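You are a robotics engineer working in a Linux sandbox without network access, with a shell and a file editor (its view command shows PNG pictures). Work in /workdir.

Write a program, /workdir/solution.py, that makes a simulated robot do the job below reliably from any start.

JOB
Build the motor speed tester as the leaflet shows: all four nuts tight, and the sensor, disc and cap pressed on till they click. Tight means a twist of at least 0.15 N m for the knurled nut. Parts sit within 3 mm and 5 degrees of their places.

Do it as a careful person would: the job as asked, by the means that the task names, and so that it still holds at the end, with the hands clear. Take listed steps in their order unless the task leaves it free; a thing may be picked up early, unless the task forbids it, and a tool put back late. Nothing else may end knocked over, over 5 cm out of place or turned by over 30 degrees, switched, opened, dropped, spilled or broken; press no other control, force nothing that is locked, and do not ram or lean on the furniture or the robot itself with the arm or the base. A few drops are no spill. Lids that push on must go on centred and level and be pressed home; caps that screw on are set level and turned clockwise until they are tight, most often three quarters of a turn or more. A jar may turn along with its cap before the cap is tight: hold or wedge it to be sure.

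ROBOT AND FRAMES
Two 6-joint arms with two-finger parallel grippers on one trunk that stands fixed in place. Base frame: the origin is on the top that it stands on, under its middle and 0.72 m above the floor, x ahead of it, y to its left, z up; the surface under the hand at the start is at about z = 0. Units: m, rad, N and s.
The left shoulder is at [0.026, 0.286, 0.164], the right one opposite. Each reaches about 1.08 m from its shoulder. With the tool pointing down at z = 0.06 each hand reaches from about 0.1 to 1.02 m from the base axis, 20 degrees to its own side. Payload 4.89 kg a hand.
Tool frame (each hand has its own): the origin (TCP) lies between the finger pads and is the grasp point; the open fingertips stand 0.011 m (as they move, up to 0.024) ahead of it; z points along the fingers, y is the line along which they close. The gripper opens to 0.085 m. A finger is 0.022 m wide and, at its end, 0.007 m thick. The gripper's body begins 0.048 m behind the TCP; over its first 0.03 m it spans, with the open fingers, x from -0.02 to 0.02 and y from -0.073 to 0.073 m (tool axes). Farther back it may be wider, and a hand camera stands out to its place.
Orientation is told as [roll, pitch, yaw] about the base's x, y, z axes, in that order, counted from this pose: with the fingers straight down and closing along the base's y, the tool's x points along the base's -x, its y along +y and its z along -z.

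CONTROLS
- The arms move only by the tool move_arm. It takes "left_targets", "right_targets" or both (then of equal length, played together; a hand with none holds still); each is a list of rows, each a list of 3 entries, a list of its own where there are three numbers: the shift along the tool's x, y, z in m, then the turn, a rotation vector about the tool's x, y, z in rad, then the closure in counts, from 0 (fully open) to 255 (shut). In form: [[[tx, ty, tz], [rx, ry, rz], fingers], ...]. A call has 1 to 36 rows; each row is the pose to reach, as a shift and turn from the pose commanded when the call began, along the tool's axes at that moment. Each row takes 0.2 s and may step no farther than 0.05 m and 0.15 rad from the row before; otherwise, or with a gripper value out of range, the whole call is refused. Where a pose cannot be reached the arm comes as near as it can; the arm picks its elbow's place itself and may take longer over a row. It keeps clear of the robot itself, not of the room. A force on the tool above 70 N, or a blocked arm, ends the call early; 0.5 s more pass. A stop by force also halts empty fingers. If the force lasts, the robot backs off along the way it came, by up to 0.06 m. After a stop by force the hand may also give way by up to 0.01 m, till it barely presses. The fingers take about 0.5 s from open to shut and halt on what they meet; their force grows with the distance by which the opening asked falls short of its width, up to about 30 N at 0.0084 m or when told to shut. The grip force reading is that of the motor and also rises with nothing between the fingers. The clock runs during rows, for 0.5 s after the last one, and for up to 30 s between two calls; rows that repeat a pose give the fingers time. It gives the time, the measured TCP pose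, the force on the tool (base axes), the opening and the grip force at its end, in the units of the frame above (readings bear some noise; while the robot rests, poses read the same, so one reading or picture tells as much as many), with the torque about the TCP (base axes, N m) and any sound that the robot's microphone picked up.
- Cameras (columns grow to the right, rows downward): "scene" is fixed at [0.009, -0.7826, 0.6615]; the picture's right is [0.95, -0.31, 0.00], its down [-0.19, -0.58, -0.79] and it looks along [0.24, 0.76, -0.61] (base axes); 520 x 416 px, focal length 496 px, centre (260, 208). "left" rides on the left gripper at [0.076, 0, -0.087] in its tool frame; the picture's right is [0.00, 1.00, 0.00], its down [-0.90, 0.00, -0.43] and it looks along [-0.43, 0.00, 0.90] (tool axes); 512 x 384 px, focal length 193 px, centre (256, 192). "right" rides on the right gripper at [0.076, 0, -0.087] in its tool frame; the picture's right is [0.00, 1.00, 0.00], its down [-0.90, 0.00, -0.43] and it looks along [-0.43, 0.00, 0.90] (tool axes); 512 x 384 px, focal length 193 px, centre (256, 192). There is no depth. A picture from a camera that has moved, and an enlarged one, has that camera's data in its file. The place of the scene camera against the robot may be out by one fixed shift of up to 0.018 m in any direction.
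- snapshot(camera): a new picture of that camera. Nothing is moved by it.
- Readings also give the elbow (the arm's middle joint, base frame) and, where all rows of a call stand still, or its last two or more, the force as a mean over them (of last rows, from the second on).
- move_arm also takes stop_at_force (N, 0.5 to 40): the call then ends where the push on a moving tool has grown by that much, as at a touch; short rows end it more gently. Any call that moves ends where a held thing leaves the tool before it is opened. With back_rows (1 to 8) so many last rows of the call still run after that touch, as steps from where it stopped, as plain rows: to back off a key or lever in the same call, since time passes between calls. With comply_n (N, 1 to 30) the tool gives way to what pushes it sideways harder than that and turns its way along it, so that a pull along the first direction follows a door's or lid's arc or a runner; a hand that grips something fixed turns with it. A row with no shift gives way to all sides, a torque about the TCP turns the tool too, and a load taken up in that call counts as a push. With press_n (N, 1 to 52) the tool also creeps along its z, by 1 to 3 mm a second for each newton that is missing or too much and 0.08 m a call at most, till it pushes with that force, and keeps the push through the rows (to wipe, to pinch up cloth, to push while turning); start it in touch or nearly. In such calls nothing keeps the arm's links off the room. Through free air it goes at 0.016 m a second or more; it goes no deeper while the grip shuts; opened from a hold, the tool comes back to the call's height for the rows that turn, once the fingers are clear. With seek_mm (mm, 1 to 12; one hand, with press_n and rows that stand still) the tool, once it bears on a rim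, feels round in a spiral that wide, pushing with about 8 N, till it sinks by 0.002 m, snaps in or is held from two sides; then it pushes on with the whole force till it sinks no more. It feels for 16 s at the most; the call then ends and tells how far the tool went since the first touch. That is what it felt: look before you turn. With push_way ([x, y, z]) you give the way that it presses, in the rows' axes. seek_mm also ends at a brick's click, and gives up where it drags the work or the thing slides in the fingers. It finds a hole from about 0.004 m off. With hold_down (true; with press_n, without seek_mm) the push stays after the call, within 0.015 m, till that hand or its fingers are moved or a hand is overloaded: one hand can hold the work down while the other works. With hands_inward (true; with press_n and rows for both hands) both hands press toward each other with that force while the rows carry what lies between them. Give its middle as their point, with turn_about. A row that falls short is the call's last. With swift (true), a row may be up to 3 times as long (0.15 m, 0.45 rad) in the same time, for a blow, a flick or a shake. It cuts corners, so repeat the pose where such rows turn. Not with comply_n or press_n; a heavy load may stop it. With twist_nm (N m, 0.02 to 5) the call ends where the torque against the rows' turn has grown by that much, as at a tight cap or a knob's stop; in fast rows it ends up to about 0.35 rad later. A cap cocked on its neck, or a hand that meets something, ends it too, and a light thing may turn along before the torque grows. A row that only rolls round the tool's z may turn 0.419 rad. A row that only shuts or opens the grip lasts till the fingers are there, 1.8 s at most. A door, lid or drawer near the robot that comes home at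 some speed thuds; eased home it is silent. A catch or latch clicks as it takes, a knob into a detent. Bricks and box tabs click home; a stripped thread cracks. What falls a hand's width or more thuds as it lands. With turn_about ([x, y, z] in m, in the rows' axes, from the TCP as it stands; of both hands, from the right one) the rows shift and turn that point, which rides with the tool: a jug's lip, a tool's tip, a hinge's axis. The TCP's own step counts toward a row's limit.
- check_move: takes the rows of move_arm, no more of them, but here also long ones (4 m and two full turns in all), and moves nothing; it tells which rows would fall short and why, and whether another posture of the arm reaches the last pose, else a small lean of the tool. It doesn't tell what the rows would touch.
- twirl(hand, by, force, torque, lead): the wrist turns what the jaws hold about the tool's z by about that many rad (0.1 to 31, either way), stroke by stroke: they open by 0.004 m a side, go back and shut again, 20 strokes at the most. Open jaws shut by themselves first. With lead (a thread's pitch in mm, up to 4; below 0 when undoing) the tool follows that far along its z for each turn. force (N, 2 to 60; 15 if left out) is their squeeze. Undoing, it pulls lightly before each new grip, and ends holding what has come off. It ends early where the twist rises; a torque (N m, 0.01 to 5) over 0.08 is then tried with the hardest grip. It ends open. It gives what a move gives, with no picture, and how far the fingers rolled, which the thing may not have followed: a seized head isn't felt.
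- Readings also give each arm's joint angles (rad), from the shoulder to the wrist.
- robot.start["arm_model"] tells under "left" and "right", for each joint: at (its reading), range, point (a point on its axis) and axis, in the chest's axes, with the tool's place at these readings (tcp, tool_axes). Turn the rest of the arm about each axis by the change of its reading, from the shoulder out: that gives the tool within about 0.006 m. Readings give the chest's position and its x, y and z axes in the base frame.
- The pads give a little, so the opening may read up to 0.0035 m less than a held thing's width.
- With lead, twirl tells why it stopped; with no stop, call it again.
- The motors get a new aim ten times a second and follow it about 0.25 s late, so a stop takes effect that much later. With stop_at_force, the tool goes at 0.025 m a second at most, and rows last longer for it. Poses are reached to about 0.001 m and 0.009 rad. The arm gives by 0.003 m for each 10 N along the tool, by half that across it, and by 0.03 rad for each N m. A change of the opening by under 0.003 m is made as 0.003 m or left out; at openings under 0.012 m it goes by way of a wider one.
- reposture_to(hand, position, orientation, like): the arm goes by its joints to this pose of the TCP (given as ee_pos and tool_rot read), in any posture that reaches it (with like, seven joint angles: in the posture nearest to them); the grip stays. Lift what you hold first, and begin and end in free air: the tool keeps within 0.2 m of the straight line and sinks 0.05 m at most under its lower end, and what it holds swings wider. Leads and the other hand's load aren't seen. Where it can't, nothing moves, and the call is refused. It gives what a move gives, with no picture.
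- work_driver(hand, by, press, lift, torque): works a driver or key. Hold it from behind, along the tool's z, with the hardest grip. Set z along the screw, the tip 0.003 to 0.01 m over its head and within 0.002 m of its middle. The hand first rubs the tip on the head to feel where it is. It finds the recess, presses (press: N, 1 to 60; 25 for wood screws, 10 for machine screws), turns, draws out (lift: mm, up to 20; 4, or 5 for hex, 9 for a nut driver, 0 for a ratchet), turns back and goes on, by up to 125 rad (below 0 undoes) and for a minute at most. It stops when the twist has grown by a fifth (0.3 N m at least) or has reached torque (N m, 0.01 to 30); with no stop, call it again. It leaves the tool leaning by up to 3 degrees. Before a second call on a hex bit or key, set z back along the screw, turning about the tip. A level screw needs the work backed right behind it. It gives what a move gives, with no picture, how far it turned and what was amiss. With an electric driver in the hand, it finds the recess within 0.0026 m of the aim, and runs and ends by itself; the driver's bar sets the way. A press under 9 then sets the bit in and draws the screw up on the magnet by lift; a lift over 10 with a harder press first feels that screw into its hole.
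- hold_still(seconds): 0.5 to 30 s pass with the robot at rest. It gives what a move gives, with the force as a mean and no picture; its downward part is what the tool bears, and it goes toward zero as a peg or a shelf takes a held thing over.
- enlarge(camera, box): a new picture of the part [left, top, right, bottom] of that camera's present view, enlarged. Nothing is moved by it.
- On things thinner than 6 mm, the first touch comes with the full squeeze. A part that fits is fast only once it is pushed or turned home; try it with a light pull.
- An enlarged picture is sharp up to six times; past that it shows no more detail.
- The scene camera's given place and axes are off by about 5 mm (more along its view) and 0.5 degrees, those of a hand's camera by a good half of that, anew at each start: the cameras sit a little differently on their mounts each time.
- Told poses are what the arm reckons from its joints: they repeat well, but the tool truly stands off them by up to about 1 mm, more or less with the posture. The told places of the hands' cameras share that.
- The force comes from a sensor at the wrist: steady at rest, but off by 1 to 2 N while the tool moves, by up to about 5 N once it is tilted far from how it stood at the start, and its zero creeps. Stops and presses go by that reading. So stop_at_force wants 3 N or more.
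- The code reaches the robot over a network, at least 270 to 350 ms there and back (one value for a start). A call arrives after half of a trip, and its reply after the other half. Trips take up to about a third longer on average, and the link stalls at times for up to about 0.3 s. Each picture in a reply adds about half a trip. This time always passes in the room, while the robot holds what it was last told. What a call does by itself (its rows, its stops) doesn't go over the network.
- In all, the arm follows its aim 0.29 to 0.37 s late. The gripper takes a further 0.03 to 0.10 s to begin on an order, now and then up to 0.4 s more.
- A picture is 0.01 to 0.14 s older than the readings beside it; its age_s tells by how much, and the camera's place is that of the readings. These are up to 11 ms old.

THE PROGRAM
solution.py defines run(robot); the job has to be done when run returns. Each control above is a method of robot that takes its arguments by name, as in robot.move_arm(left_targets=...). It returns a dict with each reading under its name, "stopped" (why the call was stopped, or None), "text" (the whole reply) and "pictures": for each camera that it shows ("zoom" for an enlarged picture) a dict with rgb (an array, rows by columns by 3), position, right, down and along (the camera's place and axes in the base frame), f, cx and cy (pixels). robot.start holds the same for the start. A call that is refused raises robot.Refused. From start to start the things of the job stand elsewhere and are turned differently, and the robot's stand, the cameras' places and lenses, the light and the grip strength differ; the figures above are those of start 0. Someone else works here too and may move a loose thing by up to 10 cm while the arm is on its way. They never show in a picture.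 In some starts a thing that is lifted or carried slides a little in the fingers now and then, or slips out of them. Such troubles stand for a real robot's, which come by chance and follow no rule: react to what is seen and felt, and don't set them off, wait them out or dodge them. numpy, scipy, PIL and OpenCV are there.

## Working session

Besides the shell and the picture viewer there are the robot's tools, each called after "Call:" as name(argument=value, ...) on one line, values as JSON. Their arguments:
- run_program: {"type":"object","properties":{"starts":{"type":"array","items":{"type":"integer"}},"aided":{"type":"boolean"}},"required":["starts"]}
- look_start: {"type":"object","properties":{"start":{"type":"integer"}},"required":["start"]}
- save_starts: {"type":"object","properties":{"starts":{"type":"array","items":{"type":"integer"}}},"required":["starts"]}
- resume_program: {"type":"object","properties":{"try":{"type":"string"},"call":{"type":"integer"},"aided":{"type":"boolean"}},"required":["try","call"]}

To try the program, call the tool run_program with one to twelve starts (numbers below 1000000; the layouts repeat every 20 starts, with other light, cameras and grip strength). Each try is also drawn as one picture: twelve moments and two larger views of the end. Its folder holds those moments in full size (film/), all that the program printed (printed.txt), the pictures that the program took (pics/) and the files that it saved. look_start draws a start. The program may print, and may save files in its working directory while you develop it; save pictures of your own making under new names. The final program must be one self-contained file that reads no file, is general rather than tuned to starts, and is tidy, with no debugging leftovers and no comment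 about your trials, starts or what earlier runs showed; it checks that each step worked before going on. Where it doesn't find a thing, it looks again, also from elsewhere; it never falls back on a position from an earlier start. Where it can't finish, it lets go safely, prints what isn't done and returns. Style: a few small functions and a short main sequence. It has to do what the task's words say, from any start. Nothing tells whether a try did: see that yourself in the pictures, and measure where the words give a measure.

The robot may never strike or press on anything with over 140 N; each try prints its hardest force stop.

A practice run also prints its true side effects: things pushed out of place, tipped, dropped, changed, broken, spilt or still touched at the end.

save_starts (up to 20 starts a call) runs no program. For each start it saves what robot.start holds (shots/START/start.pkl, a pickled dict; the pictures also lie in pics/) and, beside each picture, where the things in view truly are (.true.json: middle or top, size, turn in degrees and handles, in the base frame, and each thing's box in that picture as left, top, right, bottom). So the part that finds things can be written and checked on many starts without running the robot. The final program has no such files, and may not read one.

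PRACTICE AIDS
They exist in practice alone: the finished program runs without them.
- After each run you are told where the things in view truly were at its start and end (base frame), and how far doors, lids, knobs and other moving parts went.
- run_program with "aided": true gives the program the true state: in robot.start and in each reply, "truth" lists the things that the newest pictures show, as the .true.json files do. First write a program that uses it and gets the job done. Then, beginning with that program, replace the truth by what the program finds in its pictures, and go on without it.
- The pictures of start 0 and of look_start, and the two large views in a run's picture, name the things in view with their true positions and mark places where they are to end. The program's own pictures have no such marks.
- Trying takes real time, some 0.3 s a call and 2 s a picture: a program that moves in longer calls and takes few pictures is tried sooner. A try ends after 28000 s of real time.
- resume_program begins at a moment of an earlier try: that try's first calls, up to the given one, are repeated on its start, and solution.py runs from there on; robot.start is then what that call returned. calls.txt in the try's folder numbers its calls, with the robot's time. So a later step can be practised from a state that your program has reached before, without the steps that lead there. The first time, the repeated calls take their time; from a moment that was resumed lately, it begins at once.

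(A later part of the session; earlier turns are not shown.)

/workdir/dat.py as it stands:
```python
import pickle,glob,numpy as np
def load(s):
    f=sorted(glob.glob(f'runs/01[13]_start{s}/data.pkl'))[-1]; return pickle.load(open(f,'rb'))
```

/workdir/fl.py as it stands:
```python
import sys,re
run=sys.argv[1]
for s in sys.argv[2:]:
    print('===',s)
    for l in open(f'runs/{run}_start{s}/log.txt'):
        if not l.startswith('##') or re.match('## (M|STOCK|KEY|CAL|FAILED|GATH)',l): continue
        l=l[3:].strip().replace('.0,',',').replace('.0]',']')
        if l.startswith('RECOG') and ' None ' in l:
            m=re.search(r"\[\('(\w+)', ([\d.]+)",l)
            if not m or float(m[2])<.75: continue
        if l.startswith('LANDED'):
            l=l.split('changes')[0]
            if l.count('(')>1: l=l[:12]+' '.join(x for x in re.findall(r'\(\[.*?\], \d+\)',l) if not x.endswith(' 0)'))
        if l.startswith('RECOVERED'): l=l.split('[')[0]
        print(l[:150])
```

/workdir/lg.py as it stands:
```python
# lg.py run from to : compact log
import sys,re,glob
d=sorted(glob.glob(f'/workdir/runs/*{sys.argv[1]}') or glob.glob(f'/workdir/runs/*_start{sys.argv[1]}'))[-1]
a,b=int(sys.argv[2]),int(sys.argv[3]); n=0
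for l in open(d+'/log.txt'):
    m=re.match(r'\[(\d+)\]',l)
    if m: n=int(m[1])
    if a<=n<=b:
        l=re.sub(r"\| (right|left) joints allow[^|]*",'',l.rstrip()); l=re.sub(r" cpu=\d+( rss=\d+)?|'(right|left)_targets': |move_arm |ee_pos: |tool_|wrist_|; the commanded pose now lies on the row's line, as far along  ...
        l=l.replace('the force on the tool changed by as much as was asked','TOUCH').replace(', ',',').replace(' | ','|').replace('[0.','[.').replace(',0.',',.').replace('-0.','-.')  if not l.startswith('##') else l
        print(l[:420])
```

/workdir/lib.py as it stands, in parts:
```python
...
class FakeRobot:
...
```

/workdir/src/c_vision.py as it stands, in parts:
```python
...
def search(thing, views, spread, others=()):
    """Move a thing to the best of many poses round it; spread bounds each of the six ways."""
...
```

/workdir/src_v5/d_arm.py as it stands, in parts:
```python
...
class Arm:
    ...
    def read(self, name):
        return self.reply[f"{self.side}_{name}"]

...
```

```bash
cd /workdir && python3 fl.py 027 146 150 152 153 154 159 | grep -v -E "^(LEFT|CONFIRM|STEP|FITTED .* 0|ERR .* let fall|SOUGHT post|PRESSED|DRAG)" | awk '!(/^(LANDED|ERR)/ && s[$0]++)' | grep -v -E "RECOG.*<post" | cut -c1-135
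```

```text
=== 146
ERR post the sensor is no longer there
LANDED post 
PUT <cap [419.9, 385.1, 0] yaw90.0 tilt0.0 s0.00>
FITTED post 1
DROPPED nut 2/8 [0.344, 0.581, 0.178]
LANDED nut [
RECOG 229 nut [356, 734] <nut [321, 702.9, 0] yaw0.0 tilt0.0 s1.00> [('UP', 1.0), ('UP', 1.0), ('UP', 0.75)]
FITTED nut 1
RECOG 271 nut [310, 846] <nut [310.3, 845.7, 0] yaw0.0 tilt0.0 s0.70> [('UP', 0.92), ('UP', 0.92), ('UP', 0.81)]
DROPPED nut 3/8 [0.31, 0.685, 0.178]
RECOG 308 nut [316, 806] <nut [311.3, 816.1, 0] yaw0.0 tilt0.0 s0.92> [('UP', 0.96), ('UP', 0.92), ('UP', 0.91)]
FITTED nut 1
RECOG 332 nut [368, 836] <nut [368.6, 836.6, 0] yaw0.0 tilt0.0 s0.95> [('UP', 0.95), ('UP', 0.94), ('UP', 0.79)]
DROPPED nut 8/9 [0.264, 0.585, 0.178]
RECOG 369 nut [400, 458] None [('NUT_LEANING', 0.93), ('NUT_DOWN', 0.84), ('NUT_DOWN', 0.83)]
RECOG 395 nut [335, 474] None [('UP', 0.92), ('NUT_LEANING', 0.87), ('NUT_LEANING', 0.56)]
RECOG 417 nut [442, 150] None [('NUT_DOWN', 0.77), ('NUT_DOWN', 0.69), ('NUT_DOWN', 0.64)]
ERR nut no nut is to be seen within reach
RECOG 451 nut [398, 458] None [('NUT_DOWN', 0.88), ('NUT_DOWN', 0.78), ('NUT_DOWN', 0.76)]
RECOG 475 nut [442, 150] None [('NUT_DOWN', 0.77), ('NUT_DOWN', 0.61), ('NUT_DOWN', 0.59)]
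RECOG 509 nut [398, 460] None [('NUT_LEANING', 0.93), ('NUT_DOWN', 0.91), ('NUT_DOWN', 0.79)]
RECOG 515 nut [348, 594] None [('NUT_LEANING', 0.92), ('UP', 0.67), ('UP', 0.67)]
RECOG 521 nut [334, 474] None [('UP', 0.75), ('NUT_LEANING', 0.54), ('NUT_DOWN', 0.53)]
RECOG 537 nut [440, 148] None [('NUT_DOWN', 0.83), ('NUT_DOWN', 0.71), ('NUT_DOWN', 0.64)]
LOST nut
LANDED motor [([0.379, 0.325, 0.059], 0)] 
DROPPED motor 7/7 [0.318, 0.52, 0.262]
LANDED motor [([0.29, 0.565, 0.131], 86)] 
RECOG 592 motor [354, 576] None [('MOTOR_DOWN', 0.75), ('MOTOR_DOWN', 0.72), ('MOTOR_DOWN', 0.45)]
RECOG 620 motor [298, 567] <MOTOR_DOWN [264.9, 580.4, 111.9] yaw169.5 tilt2.8 s0.61> [('MOTOR_DOWN', 0.65), ('MOTOR_DOWN', 0.61), ('UP'
PUT <MOTOR_DOWN [254.8, 699.5, 0] yaw-0.3 tilt0.0 s0.00>
ERR motor no motor is to be seen within reach
LANDED motor [([0.234, 0.698, 0.02], 88)] 
RECOG 688 motor [228, 700] <MOTOR_DOWN [254.8, 697, 0] yaw-0.7 tilt0.0 s0.67> [('MOTOR_DOWN', 0.78), ('MOTOR_DOWN', 0.76), ('MOTOR_DOWN
PUT <motor [299.4, 760, 0] yaw179.9 tilt0.0 s0.00>
FITTED motor 3
RECOG 745 sensor [392, 22] None [('UP', 0.78), ('UP', 0.73), ('SENSOR_OVER', 0.71)]
RECOG 757 sensor [392, 62] None [('UP', 0.92), ('UP', 0.88), ('SENSOR_ON_END', 0.86)]
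RECOG 767 sensor [160, 266] <sensor [113.7, 283.8, 0] yaw68.7 tilt0.0 s1.00> [('UP', 1.0), ('UP', 1.0), ('UP', 0.97)]
RECOG 773 sensor [102, 282] <sensor [113.6, 284, 0] yaw68.8 tilt0.0 s1.00> [('UP', 1.0), ('UP', 1.0), ('UP', 1.0)]
ERR sensor no sensor is to be seen within reach
LANDED sensor [] 
RECOG 826 sensor [102, 282] <sensor [113.6, 283.9, 0] yaw68.8 tilt0.0 s1.00> [('UP', 1.0), ('UP', 1.0), ('UP', 1.0)]
RECOG 846 sensor [392, 18] <SENSOR_LEANING [338.8, -36, 0] yaw-179.6 tilt0.0 s0.62> [('UP', 0.89), ('SENSOR_ON_END', 0.8), ('SENSOR_ON_
ERR sensor something is in the fingers' way
RECOG 877 sensor [104, 280] <sensor [113.6, 283.8, 0] yaw68.7 tilt0.0 s0.99> [('UP', 1.0), ('UP', 0.99), ('UP', 0.99)]
RECOG 919 sensor [392, 60] None [('UP', 0.93), ('UP', 0.88), ('SENSOR_ON_END', 0.84)]
RECOG 935 sensor [392, 20] None [('UP', 0.93), ('SENSOR_ON_END', 0.81), ('UP', 0.77)]
RECOG 961 sensor [176, 264] <sensor [113.7, 284, 0] yaw68.7 tilt0.0 s0.99> [('UP', 1.0), ('UP', 1.0), ('UP', 0.99)]
RECOG 967 sensor [102, 280] <sensor [113.6, 283.9, 0] yaw68.8 tilt0.0 s1.00> [('UP', 1.0), ('UP', 1.0), ('UP', 0.97)]
RECOG 997 sensor [126, 280] <sensor [113.8, 283.9, 0] yaw68.8 tilt0.0 s1.00> [('UP', 1.0), ('UP', 1.0), ('UP', 1.0)]
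RECOG 1013 sensor [392, 60] None [('UP', 0.91), ('SENSOR_ON_END', 0.87), ('UP', 0.86)]
LOST sensor
LANDED disc [([0.27, 0.312, 0.009], 0)] 
PUT <disc [210.5, 684.7, 0] yaw-29.9 tilt0.0 s0.00>
DROPPED disc 3/22 [0.234, 0.657, 0.22]
LANDED disc [([0.213, 0.683, 0.009], 0)] 
RECOG 1080 disc [244, 664] <disc [212.2, 682.1, 0] yaw-25.6 tilt0.0 s0.76> [('UP', 1.0), ('UP', 0.99), ('UP', 0.76)]
SOUGHT disc [-1.2, -0, 0.1, 0.9, -2.8, -0.8]
FITTED disc 2
=== 150
PUT <motor [345.1, 320.4, 0] yaw180.0 tilt0.0 s0.00>
RECOG 79 nut [170, 515] <nut [170.7, 515.1, 0] yaw0.0 tilt0.0 s1.00> [('UP', 1.0), ('UP', 1.0), ('UP', 0.83)]
PUT <nut [269.9, 620, 0] yaw120.0 tilt0.0 s0.00>
DROPPED nut 4/10 [0.327, 0.532, 0.179]
RECOG 249 nut [268, 637] <nut [259.9, 640.9, 0] yaw0.0 tilt0.0 s1.00> [('UP', 1.0), ('UP', 1.0), ('UP', 0.96)]
FITTED nut 1
DROPPED nut 10/10 [0.393, 0.558, 0.178]
RECOG 306 nut [408, 445] None [('NUT_LEANING', 0.93), ('NUT_LEANING', 0.86), ('UP', 0.67)]
RECOG 308 nut [400, 385] None [('NUT_DOWN', 0.94), ('NUT_DOWN', 0.89), ('NUT_LEANING', 0.87)]
RECOG 336 nut [354, 431] None [('NUT_LEANING', 0.96), ('UP', 0.79), ('NUT_DOWN', 0.68)]
SOUGHT nut [0.1, -0.1, 6.3, 9, -0, -0.8]
FITTED nut 1
RECOG 376 nut [494, 673] <nut [443.5, 712.1, 0] yaw0.0 tilt0.0 s1.00> [('UP', 1.0), ('UP', 1.0), ('UP', 0.98)]
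DROPPED nut 1/8 [0.41, 0.662, 0.178]
RECOG 411 nut [438, 757] <nut [434.3, 766.4, 0] yaw0.0 tilt0.0 s0.93> [('UP', 0.93), ('UP', 0.92), ('UP', 0.9)]
FITTED nut 1
DROPPED motor 9/14 [0.358, 0.456, 0.263]
LANDED motor [([0.197, 0.522, 0.02], 88)] 
RECOG 474 motor [210, 499] <MOTOR_DOWN [204.3, 502.6, 0] yaw-71.9 tilt0.0 s0.66> [('MOTOR_DOWN', 0.73), ('MOTOR_DOWN', 0.69), ('MOTOR_D
PUT <MOTOR_DOWN [150.6, 815.3, 0] yaw-0.1 tilt0.0 s0.00>
LANDED motor [([0.128, 0.817, 0.02], 88)] 
RECOG 568 motor [170, 821] <MOTOR_DOWN [149.9, 820.4, 0.1] yaw1.0 tilt7.9 s0.61> [('MOTOR_DOWN', 0.61), ('MOTOR_DOWN', 0.58), ('MOTOR_D
ERR motor the fingers did not close on the motor
LANDED motor [([0.128, 0.818, 0.02], 88)] 
RECOG 606 motor [94, 801] None [('MOTOR_DOWN', 0.77), ('MOTOR_DOWN', 0.75), ('MOTOR_DOWN', 0.39)]
LOST motor
LANDED sensor [([0.33, 0.205, 0.01], 0)] 
FITTED sensor 1
=== 152
PUT <motor [464.8, 309.8, 0] yaw-180.0 tilt0.0 s0.00>
ERR post something lies under the disc
ERR post the part slipped out of the fingers
PUT <disc [83.5, 270.6, 0] yaw31.6 tilt0.0 s0.00>
FITTED post 3
DROPPED post 2/7 [0.374, 0.659, 0.239]
LANDED post ([0.368, 0.695, 0.012], 96)
RECOG 212 post [366, 680] <POST_DOWN [368.4, 695.3, 5.3] yaw24.4 tilt8.1 s0.96> [('POST_DOWN', 1.0), ('POST_DOWN', 1.0), ('POST_DOWN', 
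PUT <POST_DOWN [225, 685.3, 0] yaw90.1 tilt0.0 s0.00>
PUT <post [225, 715.5, 0] yaw119.9 tilt0.0 s0.00>
FITTED post 1
PUT <nut [225, 655.9, 0] yaw60.1 tilt0.0 s0.00>
DROPPED nut 3/9 [0.333, 0.544, 0.179]
RECOG 329 nut [270, 630] <nut [261.2, 635.1, 0] yaw0.0 tilt0.0 s1.00> [('UP', 1.0), ('UP', 1.0), ('UP', 1.0)]
FITTED nut 1
DROPPED nut 5/8 [0.346, 0.438, 0.178]
RECOG 382 nut [246, 432] <nut [240.8, 442, 0] yaw0.0 tilt0.0 s0.99> [('UP', 1.0), ('UP', 1.0), ('UP', 1.0)]
PUT <nut [390.6, 370, 0] yaw-89.9 tilt0.0 s0.00>
FITTED nut 1
PUT <nut [255, 640, 0] yaw150.1 tilt0.0 s0.00>
PUT <nut [255.2, 640, 0] yaw-29.7 tilt0.0 s0.00>
DROPPED nut 5/10 [0.313, 0.608, 0.178]
RECOG 495 nut [290, 628] <nut [286.8, 622.2, 0] yaw0.0 tilt0.0 s0.98> [('UP', 1.0), ('UP', 1.0), ('UP', 0.98)]
PUT <nut [240.1, 655.4, 0] yaw-59.9 tilt0.0 s0.00>
FITTED nut 1
PUT <disc [240.2, 699.9, 0] yaw30.2 tilt0.0 s0.00>
DROPPED disc 17/19 [0.418, 0.585, 0.22]
LANDED disc [([0.48, 0.61, 0.009], 180)] 
ERR disc no disc is to be seen within reach
LOST disc
=== 153
DROPPED post 2/9 [0.386, -0.057, 0.238]
FITTED post 2
DROPPED post 4/18 [0.44, 0.054, 0.238]
RECOG 187 post [312, -161] None [('UP', 1.0), ('UP', 1.0), ('UP', 1.0)]
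FITTED post 1
PUT <post [359.9, 109.8, 0] yaw-29.9 tilt0.0 s0.00>
DROPPED top plate 2/7 [0.33, -0.098, 0.171]
LANDED top plate [([0.44, -0.107, 0.015], 4)] 
RECOG 314 top plate [408, -88] <top plate [439, -107.3, 7] yaw-89.4 tilt4.5 s1.00> [('UP', 1.0), ('UP', 1.0), ('UP', 1.0)]
FITTED top plate 1
DROPPED nut 4/9 [0.285, -0.113, 0.178]
LANDED nut [([0.26, -0.088, 0.011], 90)
RECOG 409 nut [312, -161] None [('NUT_LEANING', 1.0), ('NUT_LEANING', 0.62), ('UP', 0.6)]
RECOG 417 nut [340, 176] <nut [339.2, 176.1, 0] yaw0.0 tilt0.0 s0.97> [('UP', 1.0), ('UP', 1.0), ('UP', 0.97)]
FITTED nut 1
RECOG 441 nut [398, 176] <nut [396.9, 177, 0] yaw0.0 tilt0.0 s0.97> [('UP', 0.97), ('UP', 0.96), ('UP', 0.94)]
DROPPED nut 8/8 [0.376, -0.046, 0.178]
LANDED nut [([0.409, 0.173, 0.007], 180) ([0.26, -0.088, 0.011], 90)
RECOG 490 nut [414, 160] <NUT_OVER [407.3, 172.4, 0] yaw0.0 tilt0.0 s0.60> [('UP', 0.85), ('UP', 0.83), ('NUT_OVER', 0.6)]
PUT <NUT_DOWN [359.6, 125.1, 0] yaw149.9 tilt0.0 s0.00>
RECOG 524 nut [312, -162] None [('UP', 1.0), ('NUT_LEANING', 0.92), ('UP', 0.69)]
LANDED nut [([0.362, 0.126, 0.011], 90) ([0.26, -0.088, 0.011], 90)
RECOG 620 nut [312, -162] None [('NUT_LEANING', 0.92), ('NUT_LEANING', 0.92), ('NUT_LEANING', 0.58)]
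RECOG 678 nut [368, 122] <NUT_LEANING [358.2, 126.1, 0] yaw-1.1 tilt0.0 s0.60> [('NUT_LEANING', 0.67), ('NUT_LEANING', 0.67), ('NUT_LEA
PUT <nut [360.3, 65.2, 0] yaw-29.8 tilt0.0 s0.00>
RECOG 698 nut [360, 65] None [('UP', 0.85), ('UP', 0.85), ('NUT_LEANING', 0.6)]
RECOG 728 nut [312, -162] None [('NUT_LEANING', 1.0), ('NUT_LEANING', 0.92), ('UP', 0.85)]
RECOG 746 nut [358, 126] None [('UP', 0.83), ('UP', 0.81), ('NUT_LEANING', 0.62)]
RECOG 764 nut [358, 126] None [('UP', 0.83), ('UP', 0.81), ('NUT_LEANING', 0.58)]
LOST nut
LANDED nut [([0.358, 0.073, 0.007], 180) ([0.26, -0.088, 0.011], 90)
RECOG 802 nut [356, 72] None [('UP', 0.9), ('UP', 0.88), ('NUT_LEANING', 0.6)]
RECOG 820 nut [356, 72] None [('UP', 0.85), ('UP', 0.83), ('NUT_LEANING', 0.62)]
RECOG 854 nut [362, 68] None [('UP', 0.85), ('UP', 0.85), ('NUT_LEANING', 0.67)]
RECOG 864 nut [312, -161] None [('NUT_LEANING', 1.0), ('NUT_LEANING', 0.85), ('UP', 0.58)]
RECOG 902 nut [364, 72] None [('UP', 0.88), ('UP', 0.83), ('NUT_LEANING', 0.65)]
RECOG 924 nut [312, -161] None [('NUT_LEANING', 0.94), ('NUT_LEANING', 0.92), ('UP', 0.67)]
RECOG 932 nut [356, 72] None [('UP', 0.88), ('UP', 0.88), ('NUT_LEANING', 0.71)]
RECOG 948 nut [356, 72] None [('UP', 0.88), ('UP', 0.85), ('NUT_LEANING', 0.62)]
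RECOG 994 nut [364, 76] None [('UP', 0.92), ('UP', 0.9), ('NUT_LEANING', 0.58)]
RECOG 1012 nut [312, -162] None [('UP', 0.94), ('NUT_LEANING', 0.93), ('UP', 0.69)]
RECOG 1020 nut [356, 72] None [('UP', 0.88), ('UP', 0.85), ('NUT_LEANING', 0.62)]
RECOG 1036 nut [356, 72] <NUT_OVER [356.5, 72.6, 0] yaw0.0 tilt0.0 s0.60> [('UP', 0.88), ('UP', 0.88), ('NUT_LEANING', 0.65)]
PUT <NUT_DOWN [315.6, 125.1, 0] yaw0.1 tilt0.0 s0.00>
LOST nut
LANDED motor [([0.478, -0.255, 0.059], 0)] 
FITTED motor 1
DROPPED disc 13/20 [0.264, -0.163, 0.221]
LANDED disc [([0.244, -0.381, 0.009], 180)] 
LOST disc
=== 154
PUT <sensor [390.6, 319.9, 0] yaw179.9 tilt0.0 s0.00>
RECOG 77 post [404, 319] None [('UP', 0.75), ('UP', 0.52), ('POST_DOWN', 0.49)]
FITTED post 1
DROPPED top plate 2/3 [0.438, 0.483, 0.171]
LANDED top plate [([0.47, 0.513, 0.02], 0)] 
RECOG 210 top plate [446, 479] <top plate [469.5, 513.5, 11.6] yaw-81.3 tilt0.2 s1.00> [('UP', 1.0), ('UP', 1.0), ('UP', 1.0)]
FITTED top plate 1
ERR nut the part slipped out of the fingers
RECOG 265 nut [278, 567] <nut [270.2, 563.9, 0] yaw0.0 tilt0.0 s1.00> [('UP', 1.0), ('UP', 1.0), ('UP', 1.0)]
FITTED nut 1
PUT <nut [255.5, 635.4, 0] yaw29.8 tilt0.0 s0.00>
DROPPED nut 2/9 [0.31, 0.605, 0.178]
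RECOG 350 nut [260, 631] <nut [256.9, 636.1, 0] yaw0.0 tilt0.0 s1.00> [('UP', 1.0), ('UP', 1.0), ('UP', 1.0)]
FITTED nut 1
RECOG 374 nut [568, 807] <nut [567.7, 807.1, 0] yaw0.0 tilt0.0 s1.00> [('UP', 1.0), ('UP', 1.0), ('UP', 0.98)]
DROPPED nut 9/10 [0.332, 0.568, 0.178]
LANDED nut [([0.214, 0.817, 0.007], 180)
RECOG 421 nut [214, 819] None [('UP', 0.94), ('UP', 0.88), ('NUT_LEANING', 0.65)]
RECOG 431 nut [350, 437] None [('NUT_LEANING', 0.87), ('NUT_LEANING', 0.69), ('NUT_LEANING', 0.44)]
RECOG 439 nut [214, 817] None [('UP', 0.83), ('UP', 0.79), ('NUT_LEANING', 0.75)]
RECOG 447 nut [214, 817] None [('UP', 0.85), ('UP', 0.83), ('NUT_LEANING', 0.75)]
RECOG 457 nut [456, 99] None [('NUT_DOWN', 0.76), ('NUT_DOWN', 0.73), ('NUT_DOWN', 0.51)]
RECOG 499 nut [216, 817] <NUT_OVER [214.1, 817.6, 0] yaw0.0 tilt0.0 s0.66> [('UP', 0.94), ('UP', 0.88), ('NUT_LEANING', 0.73)]
PUT <NUT_DOWN [149.8, 814.9, 0] yaw120.2 tilt0.0 s0.00>
RECOG 519 nut [150, 815] <NUT_LEANING [153.3, 812.2, 0] yaw152.0 tilt0.0 s0.64> [('NUT_LEANING', 0.67), ('NUT_LEANING', 0.64), ('UP', 0
PUT <nut [150.2, 815.4, 0] yaw90.1 tilt0.0 s0.00>
RECOG 539 nut [150, 815] <nut [148.8, 811.3, 0] yaw0.0 tilt0.0 s0.95> [('UP', 1.0), ('UP', 0.95), ('UP', 0.94)]
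RECOG 574 nut [154, 811] <nut [148.5, 811.5, 0] yaw0.0 tilt0.0 s0.92> [('UP', 1.0), ('UP', 0.92), ('UP', 0.92)]
FITTED nut 3
DROPPED motor 12/15 [0.351, 0.487, 0.263]
LANDED motor [([0.205, 0.601, 0.02], 88)] 
RECOG 631 motor [240, 591] <MOTOR_DOWN [224.7, 592.8, -0.6] yaw-30.4 tilt7.1 s0.65> [('MOTOR_DOWN', 0.65), ('MOTOR_DOWN', 0.64), ('MOTO
RECOG 639 motor [194, 631] <MOTOR_DOWN [224.1, 591.1, 0] yaw-30.4 tilt0.0 s0.63> [('MOTOR_DOWN', 0.63), ('MOTOR_DOWN', 0.63), ('MOTOR_D
PUT <MOTOR_DOWN [254.9, 694.7, 0] yaw150.2 tilt0.0 s0.00>
RECOG 659 motor [255, 695] <MOTOR_DOWN [254.4, 696.8, -0.4] yaw149.8 tilt4.1 s0.61> [('MOTOR_DOWN', 0.73), ('MOTOR_DOWN', 0.61), ('MOTO
PUT <motor [255, 695.6, 0] yaw0.0 tilt0.0 s0.00>
RECOG 681 motor [255, 696] <motor [254.4, 695.8, 0] yaw-27.7 tilt0.0 s0.99> [('UP', 1.0), ('UP', 1.0), ('UP', 0.99)]
FITTED motor 1
DROPPED sensor 1/20 [0.462, 0.299, 0.178]
LANDED sensor [([0.39, 0.32, 0.01], 0)] 
RECOG 736 sensor [404, 321] <sensor [389.5, 320.4, 0] yaw5.0 tilt0.0 s0.79> [('UP', 1.0), ('UP', 1.0), ('UP', 0.79)]
FITTED sensor 1
DROPPED cap 2/9 [0.368, 0.32, 0.217]
LANDED cap [([0.377, 0.241, 0.013], 90)] 
RECOG 822 cap [356, 537] None [('CAP_DOWN', 0.76), ('CAP_DOWN', 0.74), ('CAP_DOWN', 0.62)]
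RECOG 834 cap [378, 243] <CAP_DOWN [376.8, 241.2, 0] yaw-115.3 tilt0.0 s0.71> [('CAP_DOWN', 0.86), ('CAP_DOWN', 0.85), ('CAP_DOWN', 0.7
PUT <cap [345.7, 304.3, 0] yaw59.9 tilt0.0 s0.00>
FITTED cap 1
=== 159
PUT <motor [464.9, 769.9, 0] yaw-60.1 tilt0.0 s0.00>
PUT <nut [225.1, 725.2, 0] yaw120.0 tilt0.0 s0.00>
DROPPED nut 7/8 [0.351, 0.529, 0.177]
RECOG 225 nut [332, 564] <nut [330.4, 560.6, 112.5] yaw0.0 tilt0.0 s0.88> [('UP', 0.88), ('UP', 0.79), ('NUT_LEANING', 0.54)]
FITTED nut 1
DROPPED nut 4/6 [0.331, 0.695, 0.178]
RECOG 314 nut [306, 733] <nut [303.1, 723, 0] yaw0.0 tilt0.0 s1.00> [('UP', 1.0), ('UP', 1.0), ('UP', 1.0)]
PUT <nut [255.4, 755.3, 0] yaw-60.1 tilt0.0 s0.00>
FITTED nut 1
DROPPED motor 5/8 [0.34, 0.613, 0.263]
LANDED motor [([0.411, 0.585, 0.02], 88)] 
RECOG 381 motor [408, 563] <MOTOR_DOWN [416.4, 563.8, 0.2] yaw-84.5 tilt11.6 s0.71> [('MOTOR_DOWN', 0.71), ('MOTOR_DOWN', 0.69), ('MOTO
RECOG 387 motor [424, 633] <MOTOR_DOWN [415.4, 563.7, -0.2] yaw-84.6 tilt8.9 s0.70> [('MOTOR_DOWN', 0.72), ('MOTOR_DOWN', 0.71), ('MOTO
RECOG 435 motor [410, 563] <MOTOR_DOWN [412.3, 563.4, 0] yaw-84.9 tilt0.0 s0.65> [('MOTOR_DOWN', 0.8), ('MOTOR_DOWN', 0.76), ('MOTOR_DO
RECOG 441 motor [430, 623] <MOTOR_DOWN [416.3, 563.7, 0.1] yaw-84.5 tilt10.6 s0.71> [('MOTOR_DOWN', 0.71), ('MOTOR_DOWN', 0.71), ('MOTO
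RECOG 487 motor [410, 559] <MOTOR_DOWN [415, 563.6, 0.6] yaw-84.7 tilt7.7 s0.71> [('MOTOR_DOWN', 0.71), ('MOTOR_DOWN', 0.71), ('MOTOR_D
RECOG 493 motor [432, 619] <MOTOR_DOWN [412.7, 563.5, 0] yaw-84.7 tilt0.0 s0.67> [('MOTOR_DOWN', 0.77), ('MOTOR_DOWN', 0.75), ('MOTOR_D
LOST motor
LANDED sensor [([0.321, 0.424, 0.01], 0)] 
DROPPED sensor 9/15 [0.343, 0.61, 0.203]
LANDED sensor [([0.178, 0.698, 0.009], 40)] 
RECOG 574 sensor [190, 697] <SENSOR_LEANING [175.5, 696.5, 0] yaw-167.6 tilt0.0 s0.81> [('SENSOR_LEANING', 0.94), ('SENSOR_LEANING', 0.
PUT <sensor [239.9, 725.8, 0] yaw30.1 tilt0.0 s0.00>
FITTED sensor 2
```

```bash
cd /workdir; python3 lg.py 027_start157 315 328 | cut -c1-250; echo; grep -n -m1 "something lies under" runs/027_start152/log.txt; python3 lg.py 027_start152 1 400 | grep -B16 -A8 -m1 "something lies under" | cut -c1-250
```

```text
[315] {12 rows last [-.0207,.1119,.0667] [.328,.791,-.739] 147} <go/_trav/travel>
    time: 685.3|[.2643,.1161,.1064]|rot: [.002,.834,1.574]|force: [-1.4,-.1,-1.2]|torque: [-.03,-.11,.14]|opening: 0.0365|grip_force: 0.0 
[316] {3 rows last [.0,.0001,.075] [.0,.0,-.0] 147} <pick/grasp/straight>
    time: 686.9|[.2637,.0603,.056]|rot: [.002,.834,1.574]|force: [-1.9,-.4,-1.4]|torque: [-.08,-.17,.16]|opening: 0.0365|grip_force: 0.1 
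[317] enlarge {camera: right,box: [212,167,297,231]} <grasp/spot/look>
## M grasp [317] <NUT_OVER [263.9, 14.5, 0.0] yaw0.0 tilt0.0 s0.81> d [-0.0, 0.4, 0.0] [0.0, 0.0, 0.0]
[318] {2 rows last [-.0003,-.0001,.0097] [.0,-.0,.0] 147} <pick/grasp/straight>
    time: 688.8|[.2638,.0539,.0496]|rot: [.002,.833,1.572]|force: [-1.4,.0,-1.3]|torque: [-.09,-.11,.14]|opening: 0.0365|grip_force: 0.1 
[319] {2 rows last [.0,-.0,.0351] [.0,.0,.0] 147,stop_at_force: 6} <pick/grasp/straight>
    time: 691.4|[.2636,.0275,.0256]|rot: [.002,.833,1.572]|force: [-1.3,.4,-1.5]|torque: [-.16,-.1,.1]|opening: 0.0365|grip_force: 0.0 
[320] {2 rows last [.0,-.0,-.0] [-.0,-.0,-.0] 255} <pick/grasp/set_fingers>
    time: 692.9|[.2636,.0276,.0257]|rot: [.0,.833,1.572]|force: [-.9,.4,-1.2]|mean force: [-1.08,.37,-1.15]|torque: [-.12,-.08,.08]|opening: 0.0217|grip_force: 36.1 
[321] {2 rows last [.0185,.0,-.0168] [-.0,.0,.0] 255,stop_at_force: 15} <tip_up/pick/straight>
    time: 695.1|[.2639,.0275,.051]|rot: [.002,.833,1.572]|force: [-1.7,.0,-2.6]|torque: [-.19,-.15,.14]|opening: 0.0217|grip_force: 35.8 
[322] {3 rows last [-.0,.0,-.05] [.0,.0,.0] 255} <tip_up/pick/straight>
    time: 696.7|[.2637,.0649,.0843]|rot: [.002,.833,1.572]|force: [-1.2,-.7,-2.0]|torque: [-.06,-.12,.08]|opening: 0.0217|grip_force: 35.9 
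[323] {20 rows last [-.0125,.0039,.0075] [-.028,-1.531,.58] 255} <go/_trav/travel>
    time: 702.4|[.2598,.0672,.0695]|rot: [-.005,-.735,1.049]|force: [-.6,.2,2.6]|torque: [-.25,.1,-.07]|opening: 0.0217|grip_force: 35.5 
[324] {3 rows last [.0335,.0,.037] [-.0,-.0,.0] 255,stop_at_force: 4} <put_down/put_down/straight>
    time: 704.9|[.2601,.0595,.0714]|rot: [-.009,-.743,1.051]|force: [-.4,1.1,2.0]|torque: [-.3,.09,-.11]|opening: 0.0217|grip_force: 35.4|the right forearm leant on something,up to 73 N|hardest press of base,trunk or arm so far: 70 N|stops so far: 1|
## FAILED something lies under the nut
## ERR nut something lies under the nut
[325] {3 rows last [-.0271,-.0003,-.0295] [-.0,.0,.0] 255,stop_at_force: 12} <get_ready/back_off/straight>
    time: 707.6|[.26,.0597,.1111]|rot: [-.009,-.743,1.051]|force: [-.9,.3,2.3]|torque: [-.22,.04,-.1]|opening: 0.0217|grip_force: 35.8|hardest press of base,trunk or arm so far: 70 N|stops so far: 1
[326] {16 rows last [-.1874,.0205,-.0583] [.294,.839,1.04] 255} <go/_trav/travel>
    time: 712.0|[.2901,.1553,.2808]|rot: [.0,.183,.002]|force: [-.1,.0,-1.5]|torque: [-.02,.02,-.02]|opening: 0.0217|grip_force: 35.4|hardest press of base,trunk or arm so far: 70 N|stops so far: 1
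[327] snapshot {camera: right} <take_stock/look_round/look>
[328] {6 rows last [-.1972,-.0,-.0357] [.001,.001,.002] 255} <go/_trav/travel>
    time: 715.5|[.4909,.1551,.2805]|rot: [.002,.182,.002]|force: [-.8,.3,-1.2]|torque: [-.03,-.07,-.01]|opening: 0.0217|grip_force: 35.9|hardest press of base,trunk or arm so far: 70 N|stops so far: 1

125:## FAILED something lies under the disc
[57] enlarge {camera: left,box: [195,147,316,261]} <grasp/spot/look>
## M grasp [57] <disc [75.8, 293.3, 0.0] yaw87.2 tilt0.0 s1.00> d [-0.7, -0.7, 0.0] [0.0, 0.0, 0.1]
[58] {2 rows last [-.0006,.0002,.0093] [.001,.0,-.0] 138} <pick/grasp/straight>
    time: 134.3|[.0936,.2577,.0509]|rot: [.0,.85,-1.096]|force: [.1,-.3,.7]|torque: [.03,-.08,-.01]|opening: 0.0391|grip_force: 0.1 
[59] {2 rows last [.0001,.0,.035] [-.0,.0,.0] 138,stop_at_force: 6} <pick/grasp/straight>
    time: 136.9|[.0822,.2811,.0288]|rot: [.0,.85,-1.096]|force: [.3,-.2,.7]|torque: [.03,-.05,.02]|opening: 0.0391|grip_force: 0.0 
[60] {2 rows last [.0,.0,-.0] [.0,-.0,-.0] 255} <pick/grasp/set_fingers>
    time: 138.6|[.0822,.281,.0288]|rot: [-.002,.848,-1.096]|force: [.3,-.6,.9]|mean force: [.39,-.54,1.05]|torque: [.03,-.05,.0]|opening: 0.0261|grip_force: 31.0 
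[61] {2 rows last [.0188,-.0,-.0165] [.0,.0,-.0] 255,stop_at_force: 15} <move_aside/pick/straight>
    time: 140.9|[.0822,.2809,.0532]|rot: [.0,.848,-1.096]|force: [-.3,-.2,-.3]|torque: [.09,-.05,-.05]|opening: 0.0261|grip_force: 30.6 
[62] {3 rows last [.0001,-.0,-.05] [-.0,.0,.0] 255} <move_aside/pick/straight>
    time: 142.5|[.0995,.2481,.0858]|rot: [.0,.85,-1.096]|force: [-.6,-.4,.5]|torque: [.01,-.12,-.08]|opening: 0.0261|grip_force: 31.3 
[63] {12 rows last [.0157,-.0003,.0368] [-.001,.0,.001] 255} <go/_trav/travel>
    time: 148.5|[.0814,.2819,.0738]|rot: [.0,.848,-1.096]|force: [-.3,-.5,.1]|torque: [.06,-.08,-.02]|opening: 0.0264|grip_force: 31.1|the left upper arm leant on something,up to 13 N
[64] {3 rows last [-.0376,-.0,.033] [-.0,.0,.0] 255,stop_at_force: 4} <put_down/put_down/straight>
    time: 150.3|[.0815,.2816,.0632]|rot: [.0,.848,-1.096]|force: [.4,-.5,2.5]|torque: [-.05,-.08,.02]|opening: 0.0264|grip_force: 31.0|stopped in row 1: TOUCH
## FAILED something lies under the disc
## ERR post something lies under the disc
[65] {2 rows last [.03,.0,-.0265] [-.0,.0,.0] 255,stop_at_force: 12} <get_ready/back_off/straight>
    time: 153.1|[.0815,.2816,.1027]|rot: [.0,.855,-1.096]|force: [-1.1,.4,-.4]|torque: [.03,-.13,-.1]|opening: 0.0264|grip_force: 31.0 
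[66] {17 rows last [.0491,.1532,-.2138] [.55,-.602,-.97] 255} <go/_trav/travel>
    time: 157.8|[.276,.2375,.2809]|rot: [.0,.18,.0]|force: [-.8,-.2,-.1]|torque: [.02,-.1,.01]|opening: 0.0261|grip_force: 30.3|the left upper arm leant on something,up to 19 N
[67] snapshot {camera: left} <take_stock/look_round/look>
[68] {6 rows last [-.1971,-.0002,-.0355] [-.0,.001,.0] 255} <go/_trav/travel>
    time: 161.5|[.4767,.2371,.2807]|rot: [.0,.18,.0]|force: [-1.3,-.8,.5]|torque: [.11,-.2,-.01]|opening: 0.0261|grip_force: 30.6 Traceback (most recent call last):
  File "/workdir/lg.py", line 11, in <module>
    print(l[:420])
    ~~~~~^^^^^^^^^
BrokenPipeError: [Errno 32] Broken pipe
```

```bash
cd /workdir && cat > lean.py <<'E'
import re,sys,glob
for run in sys.argv[1:]:
  for f in sorted(glob.glob(f'runs/{run}_start*/log.txt')):
    L=open(f).read().split('\n'); k=0
    for i,l in enumerate(L):
        m=re.search(r'the \w+ ([\w ]+) (leant|struck|pressed|hit|bumped)[^|]*',l)
        if m or 'force on the tool' in l and 'changed by' not in l and 'stopped' in l:
            p=re.search(r'ee_pos: (\[.*?\]) \| tool_rot: (\[.*?\])',l); c=L[i-1]; k+=1
            if k<=5: print(f[5:17],c.split()[0],re.search('<(.*?)>',c)[1],p[1],p[2],m[0][:70] if m else re.search('stopped[^|]*',l)[0][:90])
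E
python3 lean.py 021 022 024 026 027; python3 -c "
from lib import *
s=FakeRobot(12).start; m=s['arm_model']['left']
for k in m: print(k,m[k])"
```

```text
024_start102 [296] grasp/go/travel [0.5075, -0.3348, 0.1373] [0.003, 0.921, -0.611] the right wrist leant on something, up to 22 N 
024_start102 [297] back_off/let_go/set_fingers [0.508, -0.3349, 0.1373] [0.003, 0.921, -0.611] the right wrist leant on something, up to 9 N 
024_start102 [298] back_off/let_go/straight [0.5326, -0.3539, 0.1656] [-0.002, 0.934, -0.615] the right wrist leant on something, up to 71 N 
024_start102 [299] look_round/go/travel [0.5326, -0.3538, 0.1711] [-0.003, 0.934, -0.616] the right wrist leant on something, up to 20 N 
024_start102 [301] back_off/let_go/straight [0.5175, -0.3535, 0.1746] [-0.011, 0.95, -0.621] the right wrist leant on something, up to 75 N 
024_start113 [232] recognise/go/travel [0.648, -0.1507, 0.2224] [0.049, 0.199, 0.528] the right wrist leant on something, up to 63 N 
024_start113 [255] recognise/go/travel [0.6404, -0.3325, 0.1974] [-0.024, 0.23, 0.143] the right wrist leant on something, up to 221 N 
024_start113 [257] back_off/let_go/straight [0.6362, -0.3292, 0.2487] [-0.021, 0.241, 0.145] the right wrist leant on something, up to 76 N 
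024_start113 [274] recognise/go/travel [0.6783, -0.3738, 0.172] [-0.06, 0.061, -1.082] stopped in row 4 (right hand): the force on the tool passed its limit at 70 N (the reading
024_start114 [157] grasp/go/travel [0.4804, 0.3312, 0.1079] [0.0, 0.838, 0.26] the left wrist leant on something, up to 60 N 
026_start127 [169] go/_trav/travel [0.4098, 0.2228, 0.0964] [-0.101, 0.916, -0.079] the right forearm leant on something, up to 12 N
026_start127 [170] pick/grasp/straight [0.3499, 0.2192, 0.0493] [-0.105, 0.918, -0.082] the right forearm leant on something, up to 24 N
026_start127 [200] go/_trav/travel [0.4117, 0.2171, 0.0975] [0.005, 0.934, 0.005] the right forearm leant on something, up to 16 N
026_start127 [201] pick/grasp/straight [0.3508, 0.2159, 0.0499] [-0.002, 0.937, 0.002] the right forearm leant on something, up to 27 N
027_start141 [482] go/_trav/travel [0.4577, 0.3244, 0.1426] [0.007, -0.026, 0.538] stopped in row 17 (left hand): the force on the tool passed its limit at 70 N (the reading
027_start141 [661] pick/grasp/straight [0.3578, 0.3704, 0.1094] [-0.001, 0.002, 1.33] stopped in row 3 (left hand): the force on the tool passed its limit at 70 N (the readings
027_start141 [663] pick/grasp/straight [0.3603, 0.3729, 0.1039] [-0.091, 0.009, 1.342] stopped in row 3 (left hand): the force on the tool passed its limit at 76 N (the readings
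027_start141 [772] go/_trav/travel [0.4138, 0.2502, 0.1263] [0.098, 0.866, 0.442] stopped in row 11 (left hand): the force on the tool passed its limit at 72 N (the reading
027_start141 [808] pick/grasp/straight [0.4115, 0.2473, 0.1105] [0.059, 0.806, 0.395] stopped in row 3 (left hand): the force on the tool passed its limit at 76 N (the readings
027_start149 [506] go/_trav/travel [0.2621, -0.1947, 0.135] [0.014, -0.391, -0.546] stopped in row 18 (right hand): the force on the tool passed its limit at 70 N (the readin
027_start150 [483] go/_trav/travel [0.0768, 0.8155, 0.0784] [0.005, 0.86, -3.135] the left upper arm leant on something, up to 4 N
027_start152 [63] go/_trav/travel [0.0814, 0.2819, 0.0738] [0.0, 0.848, -1.096] the left upper arm leant on something, up to 13 N
027_start152 [66] go/_trav/travel [0.276, 0.2375, 0.2809] [0.0, 0.18, 0.0] the left upper arm leant on something, up to 19 N
027_start152 [80] go/_trav/travel [0.0815, 0.2818, 0.0738] [0.002, 0.847, -1.095] the left upper arm leant on something, up to 15 N
027_start152 [83] go/_trav/travel [0.0816, 0.2823, 0.2581] [0.002, 0.847, -1.094] the left upper arm leant on something, up to 21 N 
027_start157 [324] put_down/put_down/straight [0.2601, 0.0595, 0.0714] [-0.009, -0.743, 1.051] the right forearm leant on something, up to 73 N 
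027_start157 [341] put_down/put_down/straight [0.2814, 0.0109, 0.0709] [0.001, -0.743, 0.52] the right forearm leant on something, up to 70 N 
027_start157 [358] put_down/put_down/straight [0.281, 0.0109, 0.0706] [0.0, -0.741, 0.524] the right forearm leant on something, up to 71 N 
027_start157 [375] put_down/put_down/straight [0.2808, 0.0111, 0.0698] [0.005, -0.74, 0.519] the right forearm leant on something, up to 70 N 
027_start157 [392] put_down/put_down/straight [0.2806, 0.0106, 0.0698] [0.005, -0.74, 0.52] the right forearm leant on something, up to 71 N 
at [-0.74491, -0.63268, 0.0, 1.84586, 1.21335, 1.57062, -0.74526]
range [[-2.96706, 2.96706], [-1.65806, 1.95477], [0.0, 0.0], [0.03491, 2.86234], [-1.15192, 4.76475], [-2.96706, 2.96706], [-3.05433, 3.05433]]
point [[0.06, 0.42, 0.0], [0.1536, 0.3186, 0.0], [0.1536, 0.3186, 0.0], [-0.12, 0.2445, 0.3428], [0.15, 0.4934, 0.48], [0.2361, 0.4001, 0.48], [0.3096, 0.4679, 0.38]]
axis [[0.0, 0.0, -1.0], [-0.6779, 0.7351, 0.0], [0.0, 0.0, 0.0], [-0.6779, 0.7351, 0.0], [0.6779, -0.7351, 0.0], [0.7351, 0.6779, 0.0001], [-0.0002, 0.0001, 1.0]]
slides [False, False, False, False, False, False, False]
tcp [0.3096, 0.4678, 0.238]
tool_axes [[-1.0, 0.0003, -0.0002], [0.0003, 1.0, -0.0001], [0.0002, -0.0001, -1.0]]
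```

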